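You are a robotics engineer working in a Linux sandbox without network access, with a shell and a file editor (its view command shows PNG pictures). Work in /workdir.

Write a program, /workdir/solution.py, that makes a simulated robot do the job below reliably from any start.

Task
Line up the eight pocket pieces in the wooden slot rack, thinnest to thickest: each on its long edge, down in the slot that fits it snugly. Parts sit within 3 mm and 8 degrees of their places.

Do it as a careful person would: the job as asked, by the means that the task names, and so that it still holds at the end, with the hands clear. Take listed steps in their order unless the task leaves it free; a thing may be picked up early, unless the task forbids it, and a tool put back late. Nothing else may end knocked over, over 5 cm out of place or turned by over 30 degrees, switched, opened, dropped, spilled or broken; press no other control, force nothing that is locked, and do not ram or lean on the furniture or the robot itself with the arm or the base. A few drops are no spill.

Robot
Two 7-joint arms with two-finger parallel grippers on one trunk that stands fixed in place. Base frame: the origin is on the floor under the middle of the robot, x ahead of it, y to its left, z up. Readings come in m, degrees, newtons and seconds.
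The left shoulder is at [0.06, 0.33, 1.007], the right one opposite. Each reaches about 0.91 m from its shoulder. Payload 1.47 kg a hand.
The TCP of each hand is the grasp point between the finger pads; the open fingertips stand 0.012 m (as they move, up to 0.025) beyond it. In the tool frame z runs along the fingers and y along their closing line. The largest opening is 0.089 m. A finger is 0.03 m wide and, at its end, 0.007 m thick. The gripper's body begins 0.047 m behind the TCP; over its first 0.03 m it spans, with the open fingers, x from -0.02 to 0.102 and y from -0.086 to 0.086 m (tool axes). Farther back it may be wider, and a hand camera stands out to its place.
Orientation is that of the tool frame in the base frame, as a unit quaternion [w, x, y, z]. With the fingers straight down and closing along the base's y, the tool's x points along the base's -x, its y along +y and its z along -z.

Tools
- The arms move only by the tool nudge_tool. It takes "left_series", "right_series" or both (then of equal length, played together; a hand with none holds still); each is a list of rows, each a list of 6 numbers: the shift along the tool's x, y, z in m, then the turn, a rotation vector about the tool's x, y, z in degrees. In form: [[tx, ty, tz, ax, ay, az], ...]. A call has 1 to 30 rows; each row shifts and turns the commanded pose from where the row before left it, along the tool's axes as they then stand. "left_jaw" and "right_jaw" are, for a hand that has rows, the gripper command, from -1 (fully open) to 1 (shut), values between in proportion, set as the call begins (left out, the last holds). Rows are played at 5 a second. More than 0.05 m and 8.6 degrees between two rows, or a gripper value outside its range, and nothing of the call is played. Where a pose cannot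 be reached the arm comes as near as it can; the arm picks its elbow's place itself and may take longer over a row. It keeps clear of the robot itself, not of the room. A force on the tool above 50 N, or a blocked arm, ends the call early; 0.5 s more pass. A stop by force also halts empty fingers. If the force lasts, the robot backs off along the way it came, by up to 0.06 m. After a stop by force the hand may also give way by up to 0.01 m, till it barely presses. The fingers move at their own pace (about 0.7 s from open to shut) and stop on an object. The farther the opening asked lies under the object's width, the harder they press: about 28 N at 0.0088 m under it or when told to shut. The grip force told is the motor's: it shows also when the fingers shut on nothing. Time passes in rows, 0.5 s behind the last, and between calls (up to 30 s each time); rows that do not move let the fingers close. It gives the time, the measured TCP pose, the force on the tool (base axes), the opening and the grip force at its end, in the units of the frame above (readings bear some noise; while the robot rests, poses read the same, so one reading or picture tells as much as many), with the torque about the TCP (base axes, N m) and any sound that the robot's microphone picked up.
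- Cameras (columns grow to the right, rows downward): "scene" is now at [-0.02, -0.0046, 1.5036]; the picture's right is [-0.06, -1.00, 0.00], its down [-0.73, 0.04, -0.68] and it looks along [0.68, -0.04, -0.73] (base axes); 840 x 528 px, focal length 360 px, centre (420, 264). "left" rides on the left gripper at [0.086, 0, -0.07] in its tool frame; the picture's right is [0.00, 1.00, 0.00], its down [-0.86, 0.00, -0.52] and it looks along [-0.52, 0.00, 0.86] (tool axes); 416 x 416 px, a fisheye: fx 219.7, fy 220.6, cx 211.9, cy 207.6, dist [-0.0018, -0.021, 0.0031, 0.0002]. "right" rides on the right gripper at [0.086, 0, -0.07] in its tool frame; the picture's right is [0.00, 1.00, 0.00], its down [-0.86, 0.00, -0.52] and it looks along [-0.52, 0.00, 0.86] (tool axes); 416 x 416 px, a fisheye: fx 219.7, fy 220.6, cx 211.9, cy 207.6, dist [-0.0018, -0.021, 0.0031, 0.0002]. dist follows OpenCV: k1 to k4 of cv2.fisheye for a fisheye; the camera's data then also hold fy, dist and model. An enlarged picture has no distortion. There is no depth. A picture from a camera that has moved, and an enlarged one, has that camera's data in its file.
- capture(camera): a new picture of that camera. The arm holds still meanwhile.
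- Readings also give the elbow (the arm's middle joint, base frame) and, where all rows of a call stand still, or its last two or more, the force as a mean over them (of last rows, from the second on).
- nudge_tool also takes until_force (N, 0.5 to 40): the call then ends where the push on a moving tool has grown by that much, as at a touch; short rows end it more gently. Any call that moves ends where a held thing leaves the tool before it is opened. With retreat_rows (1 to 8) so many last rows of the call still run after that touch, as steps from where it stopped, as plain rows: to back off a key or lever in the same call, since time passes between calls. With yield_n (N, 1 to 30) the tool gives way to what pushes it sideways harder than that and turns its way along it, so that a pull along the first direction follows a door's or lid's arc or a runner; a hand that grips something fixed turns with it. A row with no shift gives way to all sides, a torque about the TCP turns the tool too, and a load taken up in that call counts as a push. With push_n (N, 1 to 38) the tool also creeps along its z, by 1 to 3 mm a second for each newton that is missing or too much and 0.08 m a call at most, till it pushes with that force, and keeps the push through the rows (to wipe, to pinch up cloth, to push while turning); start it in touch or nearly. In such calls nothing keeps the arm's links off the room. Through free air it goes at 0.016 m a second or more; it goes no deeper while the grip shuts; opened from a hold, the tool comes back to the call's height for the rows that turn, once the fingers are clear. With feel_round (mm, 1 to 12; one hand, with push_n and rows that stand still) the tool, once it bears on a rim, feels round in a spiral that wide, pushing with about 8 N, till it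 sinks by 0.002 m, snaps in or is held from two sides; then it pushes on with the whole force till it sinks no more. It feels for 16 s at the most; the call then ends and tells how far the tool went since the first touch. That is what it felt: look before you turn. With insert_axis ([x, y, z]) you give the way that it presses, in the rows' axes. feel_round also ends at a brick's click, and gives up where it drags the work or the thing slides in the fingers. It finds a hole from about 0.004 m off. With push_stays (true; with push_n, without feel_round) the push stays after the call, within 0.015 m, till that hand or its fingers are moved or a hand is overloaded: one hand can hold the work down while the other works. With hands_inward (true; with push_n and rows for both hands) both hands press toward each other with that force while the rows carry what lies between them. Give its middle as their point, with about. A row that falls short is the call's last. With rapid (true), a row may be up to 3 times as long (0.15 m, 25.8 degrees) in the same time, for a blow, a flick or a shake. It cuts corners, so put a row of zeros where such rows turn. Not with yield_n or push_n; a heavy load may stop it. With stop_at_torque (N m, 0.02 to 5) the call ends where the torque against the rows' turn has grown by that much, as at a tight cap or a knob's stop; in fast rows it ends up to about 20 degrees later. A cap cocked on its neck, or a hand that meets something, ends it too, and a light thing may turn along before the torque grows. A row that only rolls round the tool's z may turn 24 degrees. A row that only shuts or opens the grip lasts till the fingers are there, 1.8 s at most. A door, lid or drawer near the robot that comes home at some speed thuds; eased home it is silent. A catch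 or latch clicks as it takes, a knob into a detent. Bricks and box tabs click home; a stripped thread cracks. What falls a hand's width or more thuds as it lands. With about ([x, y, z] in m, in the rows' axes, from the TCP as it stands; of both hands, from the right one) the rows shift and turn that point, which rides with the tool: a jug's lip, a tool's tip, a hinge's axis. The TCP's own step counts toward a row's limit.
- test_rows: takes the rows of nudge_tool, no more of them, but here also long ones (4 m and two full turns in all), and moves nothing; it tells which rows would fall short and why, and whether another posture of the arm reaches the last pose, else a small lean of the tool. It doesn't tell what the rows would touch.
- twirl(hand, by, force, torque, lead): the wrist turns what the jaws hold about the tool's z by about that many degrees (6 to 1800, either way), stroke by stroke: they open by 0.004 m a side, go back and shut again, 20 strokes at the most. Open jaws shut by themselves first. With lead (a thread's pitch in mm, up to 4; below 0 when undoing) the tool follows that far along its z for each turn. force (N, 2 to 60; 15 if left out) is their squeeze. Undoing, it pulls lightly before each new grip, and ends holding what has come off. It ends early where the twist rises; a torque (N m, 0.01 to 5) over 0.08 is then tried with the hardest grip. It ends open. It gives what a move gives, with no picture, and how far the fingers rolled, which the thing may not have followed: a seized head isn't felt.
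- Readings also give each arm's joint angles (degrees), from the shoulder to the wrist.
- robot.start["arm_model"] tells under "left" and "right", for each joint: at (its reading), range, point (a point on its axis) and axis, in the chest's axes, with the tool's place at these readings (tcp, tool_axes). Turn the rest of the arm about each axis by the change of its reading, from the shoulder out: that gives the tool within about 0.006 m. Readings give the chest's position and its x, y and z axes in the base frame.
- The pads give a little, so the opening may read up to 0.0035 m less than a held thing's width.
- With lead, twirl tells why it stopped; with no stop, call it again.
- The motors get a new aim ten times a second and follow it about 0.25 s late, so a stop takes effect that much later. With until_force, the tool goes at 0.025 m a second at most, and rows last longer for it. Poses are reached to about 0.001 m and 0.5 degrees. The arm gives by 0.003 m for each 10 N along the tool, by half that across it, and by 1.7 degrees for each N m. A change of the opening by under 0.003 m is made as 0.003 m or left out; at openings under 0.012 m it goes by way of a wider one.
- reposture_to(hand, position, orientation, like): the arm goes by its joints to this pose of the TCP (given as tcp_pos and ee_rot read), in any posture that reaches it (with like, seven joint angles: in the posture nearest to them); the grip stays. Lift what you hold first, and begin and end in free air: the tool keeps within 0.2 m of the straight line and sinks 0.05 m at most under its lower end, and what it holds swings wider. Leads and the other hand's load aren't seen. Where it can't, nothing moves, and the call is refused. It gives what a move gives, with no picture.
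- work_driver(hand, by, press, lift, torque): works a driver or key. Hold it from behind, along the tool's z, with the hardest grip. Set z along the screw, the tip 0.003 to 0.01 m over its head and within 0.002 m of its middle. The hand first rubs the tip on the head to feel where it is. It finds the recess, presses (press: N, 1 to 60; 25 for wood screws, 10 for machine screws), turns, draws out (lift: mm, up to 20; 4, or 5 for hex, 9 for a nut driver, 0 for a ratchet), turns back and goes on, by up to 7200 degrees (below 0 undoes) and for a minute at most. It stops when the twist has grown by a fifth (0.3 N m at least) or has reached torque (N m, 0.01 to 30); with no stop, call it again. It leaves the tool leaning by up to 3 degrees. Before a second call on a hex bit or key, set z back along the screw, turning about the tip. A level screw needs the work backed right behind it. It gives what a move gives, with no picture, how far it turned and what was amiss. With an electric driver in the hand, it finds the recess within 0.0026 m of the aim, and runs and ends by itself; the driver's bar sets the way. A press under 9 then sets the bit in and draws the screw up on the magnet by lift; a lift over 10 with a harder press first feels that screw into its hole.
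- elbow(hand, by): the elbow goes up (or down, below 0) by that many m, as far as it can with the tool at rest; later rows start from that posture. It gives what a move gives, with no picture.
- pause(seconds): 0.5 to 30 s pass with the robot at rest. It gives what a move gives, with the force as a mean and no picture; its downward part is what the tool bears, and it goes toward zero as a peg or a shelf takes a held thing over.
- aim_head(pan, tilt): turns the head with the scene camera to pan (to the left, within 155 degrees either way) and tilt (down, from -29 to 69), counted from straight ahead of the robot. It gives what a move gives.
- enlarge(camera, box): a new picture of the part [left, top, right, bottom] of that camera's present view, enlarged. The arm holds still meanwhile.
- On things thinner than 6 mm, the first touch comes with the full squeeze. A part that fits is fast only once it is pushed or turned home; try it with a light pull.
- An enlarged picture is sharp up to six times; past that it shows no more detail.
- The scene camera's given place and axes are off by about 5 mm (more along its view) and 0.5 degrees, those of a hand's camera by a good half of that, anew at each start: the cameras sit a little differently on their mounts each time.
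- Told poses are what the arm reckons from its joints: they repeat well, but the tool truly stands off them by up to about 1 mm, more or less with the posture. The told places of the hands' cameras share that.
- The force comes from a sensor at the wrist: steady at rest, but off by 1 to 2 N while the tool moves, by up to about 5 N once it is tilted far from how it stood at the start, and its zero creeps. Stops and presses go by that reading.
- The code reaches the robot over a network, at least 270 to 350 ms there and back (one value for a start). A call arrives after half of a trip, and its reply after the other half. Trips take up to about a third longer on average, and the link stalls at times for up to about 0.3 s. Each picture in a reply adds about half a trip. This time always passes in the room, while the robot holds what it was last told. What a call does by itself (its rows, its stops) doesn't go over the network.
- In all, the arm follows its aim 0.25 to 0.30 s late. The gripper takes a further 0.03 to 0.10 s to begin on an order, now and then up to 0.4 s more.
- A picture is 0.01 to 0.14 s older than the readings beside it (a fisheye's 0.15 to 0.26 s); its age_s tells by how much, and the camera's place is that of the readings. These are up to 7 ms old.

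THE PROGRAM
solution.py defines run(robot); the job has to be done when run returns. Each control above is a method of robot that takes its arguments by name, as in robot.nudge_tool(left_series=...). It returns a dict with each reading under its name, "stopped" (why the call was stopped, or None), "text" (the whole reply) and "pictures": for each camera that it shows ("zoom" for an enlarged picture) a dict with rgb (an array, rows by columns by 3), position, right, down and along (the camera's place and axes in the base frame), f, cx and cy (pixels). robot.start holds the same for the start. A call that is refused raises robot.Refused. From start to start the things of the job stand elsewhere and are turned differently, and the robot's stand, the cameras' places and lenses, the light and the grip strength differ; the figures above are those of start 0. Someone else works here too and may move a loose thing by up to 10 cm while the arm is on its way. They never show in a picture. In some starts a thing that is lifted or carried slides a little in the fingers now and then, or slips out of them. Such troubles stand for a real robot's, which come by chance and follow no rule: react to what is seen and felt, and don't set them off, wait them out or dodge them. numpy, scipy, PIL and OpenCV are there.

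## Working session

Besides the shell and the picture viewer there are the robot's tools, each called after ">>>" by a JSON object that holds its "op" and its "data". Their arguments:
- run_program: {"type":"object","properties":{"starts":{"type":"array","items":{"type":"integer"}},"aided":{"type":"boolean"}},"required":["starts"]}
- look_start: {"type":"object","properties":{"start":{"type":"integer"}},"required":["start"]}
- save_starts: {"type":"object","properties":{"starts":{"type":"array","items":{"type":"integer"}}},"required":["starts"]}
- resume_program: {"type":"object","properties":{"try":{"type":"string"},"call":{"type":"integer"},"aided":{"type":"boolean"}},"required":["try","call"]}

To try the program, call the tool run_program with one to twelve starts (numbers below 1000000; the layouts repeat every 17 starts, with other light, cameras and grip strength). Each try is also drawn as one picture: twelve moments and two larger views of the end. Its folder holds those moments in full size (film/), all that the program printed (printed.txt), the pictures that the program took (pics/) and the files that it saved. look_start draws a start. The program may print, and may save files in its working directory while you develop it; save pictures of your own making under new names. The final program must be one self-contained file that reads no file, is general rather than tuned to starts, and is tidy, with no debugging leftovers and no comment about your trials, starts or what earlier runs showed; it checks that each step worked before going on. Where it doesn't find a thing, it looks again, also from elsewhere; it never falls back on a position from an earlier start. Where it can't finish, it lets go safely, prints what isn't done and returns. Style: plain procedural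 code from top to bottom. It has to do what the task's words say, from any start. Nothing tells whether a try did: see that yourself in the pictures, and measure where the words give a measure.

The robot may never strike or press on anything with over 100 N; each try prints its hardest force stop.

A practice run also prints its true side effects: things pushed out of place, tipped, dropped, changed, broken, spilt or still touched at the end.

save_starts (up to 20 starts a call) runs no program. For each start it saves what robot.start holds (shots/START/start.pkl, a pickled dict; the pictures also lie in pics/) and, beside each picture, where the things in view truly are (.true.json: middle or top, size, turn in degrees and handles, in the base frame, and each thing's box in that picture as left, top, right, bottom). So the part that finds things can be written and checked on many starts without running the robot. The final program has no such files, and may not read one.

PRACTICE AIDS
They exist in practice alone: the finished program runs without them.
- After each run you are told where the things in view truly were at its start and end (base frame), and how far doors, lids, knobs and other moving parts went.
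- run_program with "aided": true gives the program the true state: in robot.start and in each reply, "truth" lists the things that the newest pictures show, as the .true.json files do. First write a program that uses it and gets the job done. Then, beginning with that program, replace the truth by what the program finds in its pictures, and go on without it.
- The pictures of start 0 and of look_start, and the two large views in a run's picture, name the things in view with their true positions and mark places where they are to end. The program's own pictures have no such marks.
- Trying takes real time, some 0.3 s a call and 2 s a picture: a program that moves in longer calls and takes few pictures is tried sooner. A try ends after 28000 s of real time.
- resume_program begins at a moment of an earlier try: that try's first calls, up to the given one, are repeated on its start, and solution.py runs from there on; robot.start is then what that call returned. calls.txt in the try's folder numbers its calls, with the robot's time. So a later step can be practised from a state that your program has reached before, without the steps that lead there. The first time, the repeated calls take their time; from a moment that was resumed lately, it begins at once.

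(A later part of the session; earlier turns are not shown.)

```bash
cd /workdir && wc -l dev/main.py && sed -n 1,330p dev/main.py
```

```text
1307 dev/main.py
"""Line up the eight pocket pieces in the slot rack, each down in the slot that fits it.

The head camera finds the boards, the rack and the pieces. A hand's camera measures each piece before it is
taken and its slot before it is put in; the finger gap confirms which piece is held. After any mishap the
table is surveyed again. A pose is a pair (place, axes) in the base frame, and `job` holds what is known.
"""
from itertools import combinations, product

import cv2
import numpy as np
from scipy.ndimage import gaussian_filter1d
from scipy.optimize import linear_sum_assignment
from scipy.spatial.transform import Rotation

# The pieces, thinnest first. A piece's x runs along it, its y through it, and its z up when it stands.
NAMES = ["bottle opener", "key finder", "keyring light", "pocket loupe", "pocket compass", "pill case",
         "pocket tape measure", "pocket level"]
PIECES = range(len(NAMES))
LENGTH = 0.058
THICK = np.array([8, 10, 12, 14, 16, 18, 20, 22]) / 1000
HEIGHT = np.array([26, 30, 27, 30, 33, 29, 34, 27]) / 1000
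ROUNDING = np.array([7, 11, 8, 12, 10, 5, 12, 4]) / 1000
COLOURS = [[[160, 158, 160], [100, 99, 99]], [[207, 206, 207], [138, 142, 146]], [[150, 28, 30]], [[22, 22, 25]],
           [[210, 100, 35]], [[35, 72, 150]], [[205, 175, 45], [205, 190, 90]], [[85, 42, 150]]]
FELT = [74, 82, 95]
GROUND_COLOURS = [FELT, [42, 46, 54], [180, 140, 110], [175, 135, 80], [70, 48, 28]]

# The rack's place is on its top, on the line through the slots' middles; its x runs from thin to thick.
SLOT_AT = np.array([-140, -107, -72, -35, 4, 45, 88, 133]) / 1000
SLOT_PLAY, SLOT_LENGTH, SLOT_DEPTH = 0.0013, 0.0604, 0.012
RACK_MIDDLE, RACK_HALF = np.array([0, -0.0075, -0.015]), np.array([0.1675, 0.048, 0.015])
BOARD_HALF = np.array([0.095, 0.100, 0.004])
TABLE_Z, BOARD_Z, RACK_Z, CARRY_Z = 0.760, 0.768, 0.790, 0.828
WORK_MIDDLE, WORK_HALF = np.array([0.63, 0, 0.778]), np.array([0.24, 0.62])

# The robot.
SIDE, OTHER = {"left": 1, "right": -1}, {"left": "right", "right": "left"}
OPENING, FINGER_HALF, FINGER_THICK = 0.0888, 0.015, 0.00723
CAMERA_AT = np.array([0.086, 0, -0.070])
CAMERA_AXES = Rotation.from_matrix([[0, -0.8557, -0.5175], [1, 0, 0], [0, -0.5175, 0.8557]]).as_matrix()
POSTURE = [-30, 20, 30, 110, -20, 50, 10]
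LEANS = (0, 10, 20, 30, 40)
UP = np.array([0.0, 0.0, 1.0])


# ---------------------------------------------------------------- geometry

def turn(degrees):
    return Rotation.from_rotvec(np.radians(degrees)).as_matrix()


def turn_between(axes, other):
    return np.degrees(Rotation.from_matrix(axes.T @ other).as_rotvec())


def level_axes(heading):
    return turn(UP * heading)


def heading_of(axes):
    return np.degrees(np.arctan2(axes[1, 0], axes[0, 0]))


def lattice(xs, ys, zs=(0,)):
    return np.stack(np.meshgrid(xs, ys, zs, indexing="ij"), -1).reshape(-1, 3)


def raised(pose, height):
    return pose[0] + height * UP, pose[1]


def alike(pose, other, distance):
    return np.linalg.norm((pose[0] - other[0])[:2]) < distance and np.linalg.norm(turn_between(pose[1], other[1])) < 3.5


def lies_flat(pose):
    return abs(pose[1][2, 1]) > 0.7


def tallness(piece, flat):
    return THICK[piece] if flat else HEIGHT[piece]


def slot_pose(rack, slot):
    """The middle of a slot's mouth, with x along the slot and away from the robot."""
    origin, axes = rack
    along = axes[:, 1] * np.sign(axes[0, 1])
    return origin + axes[:, 0] * SLOT_AT[slot], np.stack([along, np.cross(axes[:, 2], along), axes[:, 2]], 1)


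def seat_pose(rack, piece):
    return raised(slot_pose(rack, piece), HEIGHT[piece] / 2 - SLOT_DEPTH)


def piece_box(piece, pose):
    return pose[0], pose[1], np.array([LENGTH, THICK[piece], HEIGHT[piece]]) / 2


def rack_box(rack):
    return rack[0] + rack[1] @ RACK_MIDDLE, rack[1], RACK_HALF


def other_pieces(job, piece):
    """The boxes (middle, axes, half size) of all pieces but one."""
    poses = {**job["loose"], **{seated: seat_pose(job["rack"], seated) for seated in job["seated"]}}
    return [piece_box(other, pose) for other, pose in poses.items() if other != piece]


def from_seated(job, place):
    """The distance to the nearest seated piece's middle."""
    return min((np.linalg.norm(place - seat_pose(job["rack"], piece)[0]) for piece in job["seated"]), default=np.inf)


def over(box, points, margin=0.0):
    """Which points lie above or below a box."""
    middle, axes, half = box
    frame = level_axes(heading_of(axes))
    return (np.abs((points - middle) @ frame) < np.abs(frame.T @ axes) @ half + margin)[..., :2].all(-1)


def on_rack(job, place):
    return over(rack_box(job["rack"]), place, 0.01)


def ground(job, points, boxes=()):
    """The height of the table, a board, the rack or one of the boxes under each point."""
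    heights = np.full(points.shape[:-1], TABLE_Z)
    for box in [*job["boards"], rack_box(job["rack"]), *boxes]:
        heights = np.maximum(heights, over(box, points) * (box[0][2] + np.abs(box[1][2]) @ box[2]))
    return heights


# ---------------------------------------------------------------- moving

def tool_pose(job, hand):
    w, x, y, z = job["now"][hand + "_ee_rot"]
    return np.array(job["now"][hand + "_tcp_pos"], float), Rotation.from_quat([x, y, z, w]).as_matrix()


def tool_axes(axes, lean):
    """Fingers down, closing along y, the camera toward x, and the wrist leaning back from x."""
    return axes @ turn([0, -lean, 0]) @ np.diag([1.0, -1.0, -1.0])


def tip_length(gap):
    return 0.024 - 0.0137 * (gap / OPENING) ** 2.6


def face_hold(hand, piece, lean):
    """A hold on the faces of a standing piece, above the part that goes into the slot.

    A low hold reaches down to the ground instead. The fingers may stand aside, and open by the spare."""
    return dict(hand=hand, lean=lean, width=THICK[piece], low=False, flat=False, aside=0.0, spare=0.016)


def hold_pose(hold, foot):
    """The tool's pose that sets the foot of a held piece at this pose."""
    axes, lean = tool_axes(foot[1], hold["lean"]), np.radians(hold["lean"])
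    ahead, rise = (0.012 * np.sin(lean), 0.001) if hold["low"] else (0, SLOT_DEPTH + 0.002)
    tip = [ahead + hold["aside"], 0, rise + FINGER_HALF * np.sin(lean)]
    return foot[0] + foot[1] @ tip - tip_length(hold["width"]) * axes[:, 2], axes


def shoulder(hand):
    return np.array([0.06, 0.33 * SIDE[hand], 1.007])


def outward_axes(hand, place):
    """Level axes whose x points from the shoulder to a place."""
    x, y, _ = place - shoulder(hand)
    return level_axes(np.degrees(np.arctan2(y, x)))


def stretch(hand, pose):
    """How far the wrist is from the shoulder."""
    place, axes = pose
    wrist = place - 0.247 * axes[:, 2] - shoulder(hand)
    along = wrist @ axes[:, 2]
    return np.hypot(along, np.linalg.norm(wrist - along * axes[:, 2]) - 0.076)


def reaches(hold, foot):
    limit = 0.635 if hold["lean"] == LEANS[-1] else 0.60
    return stretch(hold["hand"], raised(hold_pose(hold, foot), 0.04)) < limit


def jaw(gap):
    return float(np.clip(1 - 2 * gap / OPENING, -1, 1))


def move(job, hand, poses, step=0.04, gap=None, **options):
    """Lead the tool through the poses in straight lines, and let it settle if it lags. Tells whether it arrived."""
    rows, (place, axes) = [], job["aim"][hand]
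    for goal, goal_axes in poses:
        spin = turn_between(axes, goal_axes)
        count = int(np.ceil(max(1, np.linalg.norm(goal - place) / step, np.linalg.norm(spin) / 8)))
        for _ in range(count):
            rows.append((np.r_[axes.T @ (goal - place), spin] / count).tolist())
            axes = axes @ turn(spin / count)
        place = goal
    if gap is not None:
        options[hand + "_jaw"] = jaw(gap)
    for first in range(0, len(rows), 30):
        job["now"] = job["robot"].nudge_tool(**{hand + "_series": rows[first:first + 30]}, **options)
        if job["now"]["stopped"]:
            break
    if not job["now"]["stopped"] and np.linalg.norm(tool_pose(job, hand)[0] - place) > 0.003:
        job["now"] = job["robot"].nudge_tool(**{hand + "_series": [[0] * 6] * 3})
        note("   settled", hand, (tool_pose(job, hand)[0] - place) * 1000)
    here, here_axes = tool_pose(job, hand)
    twist = turn_between(axes, here_axes)
    arrived = not job["now"]["stopped"] and np.linalg.norm(here - place) < 0.004 and np.linalg.norm(twist) < 2
    share = 0.4 if arrived else 1
    job["aim"][hand] = place + share * (here - place), axes @ turn(share * twist)
    if not arrived and "until_force" not in options: note("   NOT ARRIVED", hand, (here - place) * 1000, twist, job["now"]["stopped"])
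    return arrived


def travel(job, hand, pose, gap=None, step=0.04):
    """Go to a pose through free air, rising first if it lies higher."""
    for _ in range(2):
        here = job["aim"][hand]
        if move(job, hand, [raised(here, max(0, pose[0][2] - here[0][2])), pose], step, gap):
            return True
    return False


def lift(job, hand, height):
    return move(job, hand, [raised(job["aim"][hand], height)], step=0.02)


def grip(job, hand, gap):
    job["now"] = job["robot"].nudge_tool(**{hand + "_series": [[0] * 6], hand + "_jaw": jaw(gap)})


def loaded(job, hand):
    return job["now"][hand + "_grip_force"] > 5 and job["now"][hand + "_finger_gap"] > 0.003


def holding(job, hold):
    """Whether the finger gap is that of the piece."""
    off = job["now"][hold["hand"] + "_finger_gap"] - hold["width"]
    return abs(off) < (0.001 if hold["width"] < 0.025 else 0.0035)


def park(job, hand):
    """Take the empty hand out of the head camera's view and put the arm in its usual posture."""
    pose = np.array([0.40, 0.60 * SIDE[hand], 1.02]), tool_axes(level_axes(35 * SIDE[hand]), 0)
    place = tool_pose(job, hand)[0]
    if np.linalg.norm(place - pose[0]) < 0.01:
        return
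    if place[2] < 0.97:
        move(job, hand, [(np.r_[place[:2], max(place[2], 0.90)], job["aim"][hand][1]), pose])
    x, y, z, w = Rotation.from_matrix(pose[1]).as_quat().tolist()
    try:
        job["now"] = job["robot"].reposture_to(hand=hand, position=pose[0].tolist(), orientation=[w, x, y, z],
                                               like=POSTURE)
        job["aim"][hand] = tool_pose(job, hand)
    except job["robot"].Refused as why:
        note("   REFUSED park", why)
        travel(job, hand, pose)


# ---------------------------------------------------------------- cameras

def as_view(picture, offset=np.zeros(6)):
    """A picture with its camera's pose, corrected by an offset (mm, degrees) in the camera's axes."""
    axes = np.stack([picture["right"], picture["down"], picture["along"]], 1)
    view = {key: picture[key] for key in ("f", "fy", "cx", "cy", "dist") if key in picture}
    return dict(view, rgb=picture["rgb"].astype(np.float32), place=picture["position"] + axes @ offset[:3] / 1000,
                axes=axes @ turn(offset[3:]))


def project(view, points):
    x, y, z = np.moveaxis((points - view["place"]) @ view["axes"], -1, 0)
    if "dist" in view:
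        radius = np.hypot(x, y) + 1e-9
        angle = np.arctan2(radius, z)
        scale = angle * np.polyval([*view["dist"][::-1], 1], angle ** 2) / radius
    else:
        scale = 1 / np.maximum(z, 1e-3)
    return np.stack([view["cx"] + view["f"] * scale * x, view["cy"] + view.get("fy", view["f"]) * scale * y], -1)


def at_height(view, points, height):
    """Where the lines of sight to the points cross a level plane."""
    eye = view["place"]
    return eye + (points - eye) * (height - eye[2]) / (points[..., 2:] - eye[2])


def colours_at(view, pixels):
    """The colours at these pixels, and which of them lie in the picture."""
    flat = (pixels - 0.5).astype(np.float32).reshape(len(pixels), -1, 2)
    colours = cv2.remap(view["rgb"], flat[..., 0], flat[..., 1], cv2.INTER_LINEAR, borderMode=cv2.BORDER_REPLICATE)
    return colours.reshape(*pixels.shape[:-1], 3), ((pixels > 0) & (pixels < view["rgb"].shape[1::-1])).all(-1)


def hand_look(job, hand, points=None):
    """A picture from a hand's camera: all of its view, or the part round the points enlarged."""
    if points is None:
        picture = job["robot"].capture(camera=hand)["pictures"][hand]
    else:
        place, axes = tool_pose(job, hand)
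        lens = dict(job["lens"][hand], place=place + axes @ CAMERA_AT, axes=axes @ CAMERA_AXES)
        pixels = project(lens, points)
        half = np.clip(np.ptp(pixels, axis=0).max() / 2, 35, 105)
        middle = np.clip((pixels.min(0) + pixels.max(0)) / 2, 40 + half, len(lens["rgb"]) - 40 - half)
        box = np.r_[middle - half, middle + half].astype(int).tolist()
        picture = job["robot"].enlarge(camera=hand, box=box)["pictures"]["zoom"]
    return balanced(job, hand, [as_view(picture, job["offset"][hand])])[0]


def looks_from_head(job):
    """Enlarged pictures of the table's middle and both sides from the head camera."""
    lens, views = job["lens"]["scene"], []
    size = np.array(lens["rgb"].shape[1::-1])
    for y in (0.0, 0.36, -0.36):
        spot = WORK_MIDDLE + [0, y, 0]
        half = size / size[0] * lens["f"] * 0.28 / ((spot - lens["place"]) @ lens["axes"][:, 2])
        middle = np.clip(project(lens, spot), half, size - half)
        box = np.r_[middle - half, middle + half].astype(int).tolist()
        view = as_view(job["robot"].enlarge(camera="scene", box=box)["pictures"]["zoom"])
        views.append(dict(view, place=view["place"] + job["scene_shift"]))
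    return views


def looks_from_above(job):
    """The same from the hands' cameras, which also see what the rack hides from the head."""
    x, views = np.mean([board[0][0] for board in job["boards"]] or WORK_MIDDLE[0]), []
    for hand, y in (("left", 0.0), ("left", 0.33), ("right", -0.33)):
```

```bash
cd /workdir && sed -n 330,830p dev/main.py
```

```text
    for hand, y in (("left", 0.0), ("left", 0.33), ("right", -0.33)):
        park(job, OTHER[hand])
        travel(job, hand, (np.array([x - 0.04, y, TABLE_Z + 0.27]), tool_axes(np.eye(3), 10)), OPENING)
        views.append(hand_look(job, hand, lattice([x - 0.17, x + 0.2], [y - 0.19, y + 0.19], [TABLE_Z])))
    return views


def best_view(views, point):
    return min(views, key=lambda view: abs(project(view, point)[0] - view["rgb"].shape[1] / 2))


def plan_view(views, middle, half, step):
    """What the views show of a level plane: a map with rows along x and columns along y."""
    xs, ys = (c + np.arange(-h, h + step / 2, step) for c, h in zip(middle, half))
    grid = lattice(xs, ys, middle[2:]).reshape(len(xs), len(ys), 3)
    colours, seen = np.zeros(grid.shape, np.float32), np.zeros(grid.shape[:2], bool)
    for view in views:
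        more, inside = colours_at(view, project(view, grid))
        colours[inside & ~seen] = more[inside & ~seen]
        seen |= inside
    return grid, colours, seen


def sweep(grid, layers, pattern, headings, size):
    """Slide a pattern, one kernel for each layer of a map, over it; gives a map of scores for each heading."""
    step = grid[1, 0, 0] - grid[0, 0, 0]
    span = np.arange(-int(size / step), int(size / step) + 1) * step
    offsets = np.stack(np.meshgrid(span, span, indexing="ij"), -1)
    return np.array([sum(cv2.filter2D(np.float32(layer), -1, kernel, borderType=cv2.BORDER_CONSTANT)
                         for layer, kernel in zip(layers, pattern(offsets, heading))) for heading in headings])


def scan(grid, layers, pattern, headings, size, allowed=True):
    """The best score, place and heading of a pattern on a map."""
    scores = np.where(allowed, sweep(grid, layers, pattern, headings, size), -9)
    heading, row, column = np.unravel_index(scores.argmax(), scores.shape)
    return scores.max(), grid[row, column], headings[heading]


def tint(colours):
    """Hue and brightness, scaled by how much each may vary with the light."""
    red, green, blue = np.moveaxis(np.log(np.asarray(colours, np.float32) + 20), -1, 0)
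    return np.stack([(red - green) / 0.12, (blue - green) / 0.12, (red + green + blue) / 3 / 0.35], -1)


def distance_to(colours, shades):
    return np.linalg.norm(tint(colours)[..., None, :] - tint(shades), axis=-1).min(-1)


def background(colours, step):
    """The colours that prevail round each point of a map."""
    return cv2.medianBlur(np.clip(colours, 0, 255).astype(np.uint8), 2 * int(0.04 / step) + 1).astype(np.float32)


def likeness(colours, piece, around):
    """From 0 to 1: whether a colour is nearer to the piece's than to another piece's, a ground's or the one around.

    Steel and white are no rivals to each other."""
    rivals = [shade for other in PIECES if other != piece and {other, piece} != {0, 1} for shade in COLOURS[other]]
    nearest = np.minimum(distance_to(colours, rivals + GROUND_COLOURS), distance_to(colours, around[..., None, :]))
    return 1 / (1 + np.exp(np.clip(2 * (distance_to(colours, COLOURS[piece]) - nearest), -20, 20)))


def balanced(job, camera, views):
    """A camera's views without its colour cast, going by the boards' felt when that was last in sight."""
    grid, colours, seen = plan_view(views, np.r_[WORK_MIDDLE[:2], BOARD_Z], WORK_HALF, 0.004)
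    on_board = sum(over(board, grid, -0.015) for board in job["boards"]) > 0
    felt = colours[seen & on_board & (distance_to(colours, [FELT]) < 1.6)]
    if len(felt) > 200:
        gains = FELT / np.median(felt, axis=0)
        job["gains"][camera] = gains / gains.mean()
    return [dict(view, rgb=np.float32(view["rgb"] * job["gains"][camera])) for view in views]


def adjust(misses, trust, x, stiffness, scale):
    """Least squares that outliers do not sway, with springs that draw the unknowns toward zero."""
    slopes = np.stack([(misses(x + 0.01 * unit) - misses(x)) / 0.01 for unit in np.eye(len(x))], 1)
    springs = np.square(stiffness)
    for _ in range(8):
        errors = misses(x)
        weighted = slopes.T * trust / (1 + (errors / scale) ** 2)
        x = x - np.linalg.solve(weighted @ slopes + np.diag(springs), weighted @ errors + springs * x)
    return x


def find_edges(view, points, normals, tangents, reach):
    """Where the picture brightens most along each normal; gives the rays there, which are in view, and how sharp."""
    steps = np.linspace(-reach, reach, 2 * int(reach / 0.0001) + 1)
    spread = np.linspace(-0.0015, 0.0015, 7)
    lines = points[:, None] + steps[:, None] * normals[:, None]
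    patches = lines[:, :, None] + spread[:, None] * tangents[:, None, None]
    colours, inside = colours_at(view, project(view, patches))
    slope = gaussian_filter1d(colours[..., :2].mean((2, 3)), 2.5, axis=1, order=1)
    row, peak = np.arange(len(points)), slope[:, 1:-1].argmax(1) + 1
    before, top, after = slope[row, peak - 1], slope[row, peak], slope[row, peak + 1]
    shift = steps[peak] + 0.0001 * np.clip(0.5 * (before - after) / (before - 2 * top + after - 1e-9), -1, 1)
    return points + shift[:, None] * normals - view["place"], inside.all((1, 2)), top


def miss(eye, rays, points, tangents):
    """By how many mm the rays pass the edges."""
    across = np.cross(rays, tangents)
    return 1000 * ((points - eye) * across).sum(1) / np.linalg.norm(across, axis=1)


def calibrate(job, hand):
    """How the hand's camera sits on its mount, from where it sees the open fingertips; gives its offset."""
    gap = job["now"][hand + "_finger_gap"]
    points, normals = [], []
    for side in (-1, 1):
        points += [[FINGER_HALF, side * (gap / 2 + FINGER_THICK), z] for z in (-0.002, 0.001, 0.004)]
        points += [[FINGER_HALF, side * (gap / 2 + FINGER_THICK - 0.0027), tip_length(OPENING)]] * 2
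        normals += [[0, side, 0]] * 3 + [[0, 0, 1]] * 2
    points, normals = np.array(points), np.array(normals, float)
    tangents = np.cross([1, 0, 0], normals)
    place, axes = tool_pose(job, hand)
    view = hand_look(job, hand, place + lattice([0.015], [-0.062, 0.062], [0.005]) @ axes.T)

    def mount(x):
        return CAMERA_AT + CAMERA_AXES @ x[:3] / 1000, CAMERA_AXES @ turn(x[3:])

    def misses(x):
        return miss(mount(x)[0], rays @ mount(x)[1].T, points, tangents)

    # The fit begins at the shift that best puts the outline between the dark fingers and what lies behind them.
    span = np.arange(-10, 10.5)
    shifts, astride = lattice(span, span, 1.5 * span), points + np.multiply.outer([-0.001, 0.001], normals)
    view["place"], view["axes"] = mount(np.zeros(6))
    shades = colours_at(view, project(view, astride - (shifts @ CAMERA_AXES.T / 1000)[:, None, None]))[0].mean(-1)
    x = np.r_[shifts[np.tanh((shades[:, 1] - shades[:, 0]) / 50).sum(1).argmax()], 0, 0, 0]
    for reach in (0.002, 0.0015, 0.001):
        view["place"], view["axes"] = mount(x)
        rays = find_edges(view, points, normals, tangents, reach)[0] @ view["axes"]
        x = adjust(misses, 1, x, [0.02, 0.02, 0.02, 0.3, 0.3, 0.15], 400 * reach)
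    note("calib", hand, x, "%.2f" % np.abs(misses(x)).max())
    return x


# ---------------------------------------------------------------- finding the boards and the rack

def find_boards(views):
    grid, colours, seen = plan_view(views, np.r_[WORK_MIDDLE[:2], BOARD_Z], WORK_HALF, 0.004)
    felt = seen & (distance_to(colours, [FELT]) < 1.6)

    def pattern(offsets, heading):
        out = (np.abs(offsets @ level_axes(heading)[:2, :2]) - BOARD_HALF[:2] + 0.006).max(-1)
        inner, outer = (out < 0) & (out > -0.016), (out > 0) & (out < 0.012)
        return [inner / inner.sum() - outer / outer.sum()]

    matches = [scan(grid, [felt], pattern, range(-44, 45, 2), 0.15, side * grid[..., 1] > 0) for side in (1, -1)]
    note("boards", [(round(float(s), 2), p[:2], h) for s, p, h in matches])
    return [(place - UP * BOARD_HALF[2], level_axes(heading), BOARD_HALF) for score, place, heading in matches
            if score > 0.25]


def find_rack(views, middle, half, seated):
    """The best match of the row of slots, with the colours of the pieces already in them."""
    grid, colours, seen = plan_view(views, np.r_[middle[:2], RACK_Z], half, 0.002)
    around = background(colours, 0.002)
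    odd = np.minimum(np.linalg.norm(np.log((colours + 10) / (around + 10)), axis=2) / 0.6, 1)
    layers = [np.where(seen, odd, 0.4)]
    for piece in seated:
        top = np.r_[middle[:2], RACK_Z + HEIGHT[piece] - SLOT_DEPTH - 0.005]
        layers.append(likeness(plan_view(views, top, half, 0.002)[1], piece, around) * seen)

    def pattern(offsets, heading):
        x, y = np.moveaxis(offsets @ level_axes(heading)[:2, :2], -1, 0)
        beside = np.abs(x[..., None] - SLOT_AT) - THICK / 2
        slots = (beside < 0) & (np.abs(y) < LENGTH / 2)[..., None]
        walls = (np.abs(x) < 0.160) & (np.abs(y) < 0.037) & ((beside.min(-1) > 0.002) | (np.abs(y) > 0.032))
        return [slots.any(-1) / slots.sum() - walls / walls.sum()] + \
               [slots[..., piece] / slots[..., piece].sum() / 8 for piece in seated]

    score, place, heading = scan(grid, layers, pattern, np.r_[36:145:2, 216:325:2], 0.170)
    note("find_rack %.2f" % score, place[:2] * 1000, heading)
    return score, (place, level_axes(heading))


def hidden(view, points, boxes):
    """Which points one of the boxes hides from the camera."""
    covered = np.zeros(len(points), bool)
    for middle, axes, half in boxes:
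        eye, rays = (view["place"] - middle) @ axes, (points - view["place"]) @ axes + 1e-12
        ends = np.stack([(-half - 0.002 - eye) / rays, (half + 0.002 - eye) / rays])
        enter, leave = ends.min(0).max(1), ends.max(0).min(1)
        covered |= (enter < leave) & (enter < 1) & (leave > 0)
    return covered


def fit_rack(view, rack, boxes, springs):
    """Fit the rims of the slots that the boxes leave in view; gives the rack's pose and the share that fits.

    The rack lies on the table, or with one end on a board. The springs hold its height, heading and tilt."""
    points, normals = [], []
    for middle, half in zip(SLOT_AT, (THICK + SLOT_PLAY) / 2):
        for side in (-1, 1):
            points += [[middle + side * half, y, 0] for y in np.linspace(-0.027, 0.027, 13)]
            points += [[middle + share * half, side * SLOT_LENGTH / 2, 0] for share in (-0.5, 0, 0.5)]
            normals += [[side, 0, 0]] * 13 + [[0, side, 0]] * 3
    points, normals = np.array(points), np.array(normals, float)
    tangents = np.cross(UP, normals)
    shown = ~hidden(view, rack[0] + points @ rack[1].T, boxes)

    def posed(x):
        axes = level_axes(x[3]) @ rack[1] @ turn([0, x[4], 0])
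        return np.r_[rack[0][:2], RACK_Z + RACK_HALF[0] * abs(axes[2, 0])] + x[:3] / 1000, axes

    def misses(x):
        origin, axes = posed(x)
        return miss(view["place"], rays, origin + points @ axes.T, tangents @ axes.T)

    x = np.zeros(5)
    for reach in (0.006, 0.003, 0.0015, 0.001):
        origin, axes = posed(x)
        rays, inside, sharp = find_edges(view, origin + points @ axes.T, normals @ axes.T, tangents @ axes.T, reach)
        clear = shown & inside & (sharp > 0.8)
        x = adjust(misses, clear, x, [0.01, 0.01, *springs], 150 * reach)
    pixel = 1000 * (view["place"][2] - RACK_Z) / view["f"]
    fits, ends = clear & (np.abs(misses(x)) < max(0.6, pixel)), normals[:, 1] != 0
    share = np.mean([fits[part].sum() / max(3, (shown & inside)[part].sum()) for part in (ends, ~ends)])
    note("fit_rack %.2f" % share, x, fits[ends].sum(), (shown & inside)[ends].sum(), fits[~ends].sum(), (shown & inside)[~ends].sum())
    return posed(x), share


# ---------------------------------------------------------------- finding the pieces

def shape_of(piece, sunk=0.0):
    """Points round a piece, without the part that is sunk in a slot."""
    arc, radius = np.radians([0, 22, 45, 68, 90]), ROUNDING[piece]
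    quarter = np.stack([LENGTH / 2 - radius + radius * np.cos(arc), np.full(5, THICK[piece] / 2 - 0.0002),
                        HEIGHT[piece] / 2 - radius + radius * np.sin(arc)], 1)
    points = (quarter * lattice([-1, 1], [-1, 1], [-1, 1])[:, None]).reshape(-1, 3)
    return np.maximum(points, [-1, -1, sunk - HEIGHT[piece] / 2])


def match_piece(view, piece, near, half, step, floors):
    """The best (score, pose) of the piece's outline near a point, standing and lying, for each floor."""
    def pattern(offsets, heading):
        points = at_height(view, near, floor + tall / 2) + shape_of(piece) @ (level_axes(heading) @ roll).T
        ring = cv2.convexHull((at_height(view, points, near[2]) - near)[:, :2].astype(np.float32))[:, 0]
        sides = np.roll(ring, -1, 0) - ring
        normals = sides[:, ::-1] * [1, -1] / (np.linalg.norm(sides, axis=1, keepdims=True) + 1e-9)
        depths = offsets @ normals.T - (ring * normals).sum(1)
        out, facing = depths.max(-1), normals[depths.argmax(-1)]
        inner, outer, rim = (out < 0) & (out > -0.005), (out > 0.001) & (out < 0.006), np.abs(out) < step
        return [inner / inner.sum() - outer / outer.sum(), rim * (2 * facing[..., 0] ** 2 - 1) / rim.sum(),
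                rim * 2 * facing.prod(-1) / rim.sum()]

    grid, colours, seen = plan_view([view], near, [half + 0.04] * 2, step / 3)
    logs = cv2.GaussianBlur(np.log(colours + 10), (0, 0), 0.7)
    dx, dy = (cv2.Sobel(logs, -1, *order, scale=1 / 8) for order in ((0, 1), (1, 0)))
    xx, yy, xy = (dx * dx).sum(2), (dy * dy).sum(2), (dx * dy).sum(2)
    layers = [likeness(colours, piece, background(colours, step / 3)),
              2 * (xx - yy) / (xx + yy + 0.02), 4 * xy / (xx + yy + 0.02)]
    layers, grid = [cv2.blur(layer * seen, (3, 3))[1::3, 1::3] for layer in layers], grid[1::3, 1::3]
    allowed, matches = np.abs(grid - near).max(-1) < half, []
    for floor in floors:
        for roll, tall in ((np.eye(3), HEIGHT[piece]), (turn([90, 0, 0]), THICK[piece])):
            score, place, heading = scan(grid, layers, pattern, range(0, 180, 6), 0.054, allowed)
            matches.append((score, (at_height(view, place, floor + tall / 2), level_axes(heading) @ roll)))
    return matches


def across_outline(view, points, steps):
    """Points spread on a convex thing's outline, its normals in the picture, and the colours at steps (mm) outward."""
    pixels = project(view, points)
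    ring = cv2.convexHull(pixels.astype(np.float32), returnPoints=False)[:, 0]
    ring = np.r_[ring, ring[0]]
    sides = np.diff(pixels[ring], axis=0)
    run = np.r_[0, np.cumsum(np.linalg.norm(sides, axis=1))]
    stops = (np.arange(80) + 0.5) / 80 * run[-1]
    side = np.searchsorted(run, stops) - 1
    share = ((stops - run[side]) / np.diff(run)[side])[:, None]
    rim = (1 - share) * points[ring[side]] + share * points[ring[side + 1]]
    tangents = sides[side] / np.diff(run)[side, None]
    normals = tangents[:, ::-1] * [1, -1]
    per_mm = view["f"] / np.linalg.norm(points.mean(0) - view["place"]) / 1000
    lines = steps[:, None, None] * normals[:, None, None] + np.linspace(-0.8, 0.8, 5)[:, None] * tangents[:, None, None]
    return rim, normals / per_mm, colours_at(view, project(view, rim)[:, None, None] + per_mm * lines)[0].mean(2)


def evenly(rim):
    """Weights for points on a piece's outline, so that its ends count as much as its long sides."""
    ends = np.abs(rim[:, 0]) > LENGTH / 2 - 0.006
    return 1 + np.where(ends, (~ends).sum(), ends.sum())


def fit_piece(view, piece, pose, sunk=0.0):
    """Fit the piece's outline to a view, keeping its height.

    Gives its pose, the share of the outline that fits, how its colour stands out, and how much higher it seems."""
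    shape, crosswise = shape_of(piece, sunk), np.cross(UP @ pose[1], [1, 0, 0])

    def posed(x):
        return pose[0] + x[:3] / 1000, level_axes(x[5]) @ pose[1] @ turn([x[3], 0, 0] + x[4] * crosswise)

    def misses(x):
        middle, axes = posed(x)
        return (project(view, middle + own @ axes.T) * normals).sum(1) - found

    x = np.zeros(6)
    around = np.median(across_outline(view, pose[0] + shape @ pose[1].T, np.array([4, 6, 8]))[2], axis=(0, 1))
    for reach in (5, 3, 2, 1.5):
        (middle, axes), steps = posed(x), np.arange(-reach, reach + 0.05, 0.1)
        rim, normals, colours = across_outline(view, middle + shape @ axes.T, steps)
        slope = 10 * np.linalg.norm(gaussian_filter1d(np.log(colours + 10), 2.5, axis=1, order=1), axis=2)
        beyond = np.pad(likeness(colours, piece, around), ((0, 0), (0, 8)), mode="edge")[:, 8:]
        peak = (np.minimum(slope, 1 + slope / 10) * (1 - 0.6 * beyond) * np.exp(-0.5 * (steps / reach) ** 2)).argmax(1)
        own, found = (rim - middle) @ axes, (project(view, rim) * normals).sum(1) + steps[peak]
        trust = np.minimum(slope[np.arange(len(rim)), peak] / 0.45, 1) ** 2
        x = adjust(misses, trust, x, [0.02, 0.02, 0.5, 0.15, 0.7, 0.02], 0.4 * reach)
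    share = np.average(trust * (np.abs(misses(x)) < 0.8), weights=evenly(own))

    # The lower part of a shiny piece mirrors the ground, so its colour counts less.
    middle, axes = posed(x)
    rim, _, colours = across_outline(view, middle + shape @ axes.T, np.array([-3, -1.5, 1.5, 3]))
    weights = evenly((rim - middle) @ axes) * (rim[:, 2] - rim[:, 2].min() + 0.005)
    contrast = np.average(likeness(colours, piece, around) @ [0.5, 0.5, -0.5, -0.5], weights=weights)
    return dict(pose=(at_height(view, middle, pose[0][2]), axes), share=share, contrast=contrast, higher=x[2] / 1000)


def convincing(fit, piece):
    """Black hardly stands out from shadows, so the loupe is told by its outline alone."""
    return fit["share"] + fit["contrast"] > 0.8 and (fit["contrast"] > 0.15 or np.max(COLOURS[piece]) < 40)


def try_pose(job, views, piece, pose, sunk):
    """Fit the piece to each view from this pose; gives how well the views bear it out, and the last fit.

    Glare can wash a colour out in one view, so a clear outline takes the best contrast of all views."""
    fits = [fit_piece(view, piece, pose, sunk) for view in views]
    if fits[-1]["share"] > 0.7:
        fits[-1]["contrast"] = max(fit["contrast"] for fit in fits)
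    place, axes = fits[-1]["pose"]
    afloat = abs(place[2] - np.abs(axes[2]) @ piece_box(piece, pose)[2] + sunk - ground(job, place)) > 0.005
    score = np.mean([fit["share"] + 0.3 * fit["contrast"] - 20 * abs(fit["higher"]) for fit in fits])
    score -= 0.1 * afloat + 30 * min(np.linalg.norm(fits[0]["pose"][0] - place), 0.005)
    score -= 0.15 * job["misread"][piece].count(lies_flat(pose)) + 0.3 * (not convincing(fits[-1], piece))
    return score - (0.05 if len(views) > 1 else 0.2) * lies_flat(pose), fits[-1], sunk


def measure_piece(job, views, piece, near):
    """The piece's pose in the last view of a hand's camera, or None. An earlier view helps to tell its height.

    It may stand or lie on any ground near by, or stand in a slot."""
    floors = np.unique(ground(job, near + lattice([-0.025, 0, 0.025], [-0.025, 0, 0.025])))
    guesses = [(pose, 0.0) for _, pose in match_piece(views[-1], piece, near, 0.035, 0.0015, floors)]
    for slot in set(PIECES[piece:]) - set(job["seated"]):
        pose = raised(slot_pose(job["rack"], slot), HEIGHT[piece] / 2 - SLOT_DEPTH)
        if np.linalg.norm(pose[0] - near) < 0.03:
            guesses.append((pose, SLOT_DEPTH))
    results = [try_pose(job, views, piece, pose, sunk) for pose, sunk in guesses]
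    best_place, best_axes = max(results, key=lambda result: result[0])[1]["pose"]
    for (place, axes), sunk in guesses:
        pose = at_height(views[-1], best_place, place[2]), level_axes(heading_of(best_axes) - heading_of(axes)) @ axes
        if not sunk or np.linalg.norm(pose[0] - place) < 0.009:
            results.append(try_pose(job, views, piece, pose, sunk))
    _, fit, sunk = max(results, key=lambda result: result[0])
    for shift in (-0.007, 0.007):
        place, axes = fit["pose"]
        results.append(try_pose(job, views, piece, (place + shift * level_axes(heading_of(axes))[:, 0], axes), sunk))
    fit = max(results, key=lambda result: result[0])[1]
    note("  measure", piece, len(views), "%.2f %.2f %.1f" % (fit["share"], fit["contrast"], fit["higher"] * 1000), fit["pose"][0] * 1000, "flat" if lies_flat(fit["pose"]) else "up", "%.0f" % heading_of(fit["pose"][1]))

    # Where no piece is to be expected there are other things, so only a very clear outline counts.
    place = fit["pose"][0]
    expected = on_rack(job, place) or (np.linalg.norm((job["likely"] - place)[:, :2], axis=1) < 0.008).any()
    believed = convincing(fit, piece) and (expected or fit["share"] > 0.92)
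    return fit["pose"] if believed and from_seated(job, place) > 0.014 else None


def is_seated(view, rack, piece, tolerance=0.003):
    seat = seat_pose(rack, piece)
    fit = fit_piece(view, piece, seat, SLOT_DEPTH)
    note("  seated?", piece, "%.2f %.2f %.1f" % (fit["share"], fit["contrast"], fit["higher"] * 1000), seat[1].T @ (fit["pose"][0] - seat[0]) * 1000, turn_between(seat[1], fit["pose"][1]))
    return convincing(fit, piece) and np.linalg.norm(fit["pose"][0] - seat[0]) < tolerance and fit["higher"] < 0.0055


def sightings(job, views, piece, grid, colours, likely):
    """(score, piece, pose) for the places on the table that look most like the piece, and where a hand last met it."""
    def bar(offsets, shape):
        heading, width = shape
        out = (np.abs(offsets @ level_axes(heading)[:2, :2]) - [LENGTH / 2 - 0.004, width / 2]).max(-1)
        inner, outer = out < 0, (out > 0.004) & (out < 0.015)
        return [inner / inner.sum() - outer / outer.sum()]

    like = cv2.medianBlur(np.float32(likeness(colours, piece, background(colours, 0.002)) * likely ** 2), 3)
    blobs = sweep(grid, [like], bar, product(range(0, 180, 15), (THICK[piece], HEIGHT[piece])), 0.05).max(0)
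    found = [(2.5, job["last"][piece])] if piece in job["last"] else []
    for _ in range(6):
        peak = np.unravel_index(np.where(likely > 0, blobs, -1).argmax(), blobs.shape)
        spot, view = grid[peak], best_view(views, grid[peak])
        blobs[np.linalg.norm(grid - spot, axis=-1) < 0.035] = -1
        score, (place, axes) = max(match_piece(view, piece, spot, 0.024, 0.002, [TABLE_Z]), key=lambda match: match[0])
        for floor in (RACK_Z, BOARD_Z, TABLE_Z):
            pose = at_height(view, place, place[2] + floor - TABLE_Z), axes
            if ground(job, pose[0]) > floor - 0.004:
                break
        found.append((score + likely[peak] - 0.4 * (from_seated(job, pose[0]) < 0.022), pose))
    note("  sight", piece, *["%.2f" % f[0] + str((f[1][0][:2] * 1000).round().astype(int)) for f in sorted(found, key=lambda f: -f[0])[:3]])
    return [(score - 0.6 * sum(np.linalg.norm(pose[0] - place) < 0.03 for place in job["not_at"][piece]), piece, pose)
            for score, pose in found]


def share_out(found):
    """Give each piece one of its sightings, no two the same place, so that the scores add up highest."""
    places, scores, poses = [], np.zeros((len(NAMES), len(found))), {}
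    for score, piece, pose in sorted(found, key=lambda sighting: -sighting[0]):
        at = next((k for k, place in enumerate(places) if np.linalg.norm(place - pose[0]) < 0.022), len(places))
        if at == len(places):
            places.append(pose[0])
        if (piece, at) not in poses:
            scores[piece, at], poses[piece, at] = score, pose
    pairs = zip(*linear_sum_assignment(scores, maximize=True))
    return {int(piece): poses[piece, at] for piece, at in pairs if (piece, at) in poses}


def changed_places(job, views):
    """From 0 to 1: where the head camera's views differ from its first ones, in patches large enough for a piece."""
    firsts = [dict(first, place=view["place"]) for first, view in zip(job.setdefault("first_views", views), views)]
    now, first = (plan_view(these, WORK_MIDDLE, WORK_HALF, 0.002)[1] for these in (views, firsts))
    changed = np.abs(cv2.GaussianBlur(np.log((now + 25) / (first + 25)), (0, 0), 1.5)).max(-1) > 0.17
    patches = cv2.connectedComponents(np.uint8(changed))[1]
    share = cv2.blur(np.float32(changed & (np.bincount(patches.ravel())[patches] > 100)), (13, 13))
    return np.minimum(share / 0.25, 1) * (share > 0.07)


def survey(job, from_above):
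    """Find the boards, the rack and all pieces. Tells whether the rack was seen."""
    for hand in SIDE:
        park(job, hand)
    head = looks_from_head(job)
    job["boards"] = max(find_boards(head), job["boards"], key=len)
    head = balanced(job, "scene", head)
    views = looks_from_above(job) if from_above else head
    job["boards"] = max(job["boards"], find_boards(views) if from_above else [], key=len)
    score, rack = find_rack(head, WORK_MIDDLE, WORK_HALF, job["seated"])
    if score < 0.25 and from_above:
        score, rack = find_rack(views, WORK_MIDDLE, WORK_HALF, job["seated"])
    if score < 0.25:
        return False

    # A piece that no longer shows in its slot counts as loose again.
    view, before = best_view(head, rack[0]), job["rack"] or rack
    if not (job["rack_measured"] and alike(rack, before, 0.008)):
        job["rack"], job["rack_measured"] = rack, False
    for piece in list(job["seated"]):
        if not (is_seated(view, rack, piece, 0.007) or is_seated(view, before, piece, 0.007)):
            job["seated"].remove(piece)
            job["last"][piece] = seat_pose(job["rack"], piece)

    # Loose pieces are looked for on the boards and where something has changed; from above, also round about.
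    grid, colours, seen = plan_view(views, WORK_MIDDLE, WORK_HALF, 0.002)
    likely = changed_places(job, head)
    if from_above:
        likely[over(rack_box(rack), grid, 0.06)] = 1
    for board in job["boards"]:
        likely = np.max([likely, over(board, grid, 0.005), 0.3 * from_above * over(board, grid, 0.06)], axis=0)
    job["likely"] = grid[likely > 0.7]
    for piece in job["seated"]:
        middle, axes, half = piece_box(piece, seat_pose(rack, piece))
        seen &= ~hidden(views[0], grid.reshape(-1, 3), [(middle, axes, half + 0.002)]).reshape(seen.shape)
    job["loose"] = share_out([sighting for piece in PIECES if piece not in job["seated"]
                              for sighting in sightings(job, views, piece, grid, colours, likely * seen)])
    note("SURVEY", from_above, "seated", job["seated"], {k: ((p[0] * 1000).round().astype(int).tolist(), "flat" if lies_flat(p) else "up") for k, p in sorted(job["loose"].items())})
    return True


def measure_rack(job, hand, boxes=()):
    """Find the rack in the whole view of a hand's camera. Tells whether it was seen."""
    view = hand_look(job, hand)
    score, rack = find_rack([view], job["rack"][0], (0.18, 0.30), job["seated"])
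    rack, share = fit_rack(view, rack, [*other_pieces(job, None), *boxes], [0.3, 0.1, 2])
    seen = share > 0.4 or score > 0.8
    if seen:
        job["rack"], job["rack_measured"] = rack, True
    return seen


def look_at_rack(job, hand):
    """Measure the rack from above, and set the head camera right by it. Tells whether that is done."""
    from_head, (mouth, axes) = job["rack"], slot_pose(job["rack"], 4)
    park(job, OTHER[hand])
    travel(job, hand, (mouth + axes @ [-0.07, 0.03 * SIDE[hand], 0.13], tool_axes(axes, 20)), OPENING)
    if not measure_rack(job, hand):
        return False

    # A large shift may mean that the rack has just been moved, so it has to show twice.
    shift = (job["rack"][0] - from_head[0]) * [1, 1, 0]
    note("shift", shift * 1000, turn_between(from_head[1], job["rack"][1]))
    if not alike(from_head, job["rack"], 0.03) and np.linalg.norm(shift - job["doubted_shift"]) > 0.006:
        job["rack_measured"], job["doubted_shift"] = False, shift
        return False
    job["scene_shift"], job["doubted_shift"] = job["scene_shift"] + shift, np.zeros(3)
    job["boards"] = [(middle + shift, axes, half) for middle, axes, half in job["boards"]]
    job["loose"] = {piece: (place + shift, axes) for piece, (place, axes) in job["loose"].items()}
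    job["likely"] = job["likely"] + shift
    return True


def calibrate_over_table(job, hand):
```

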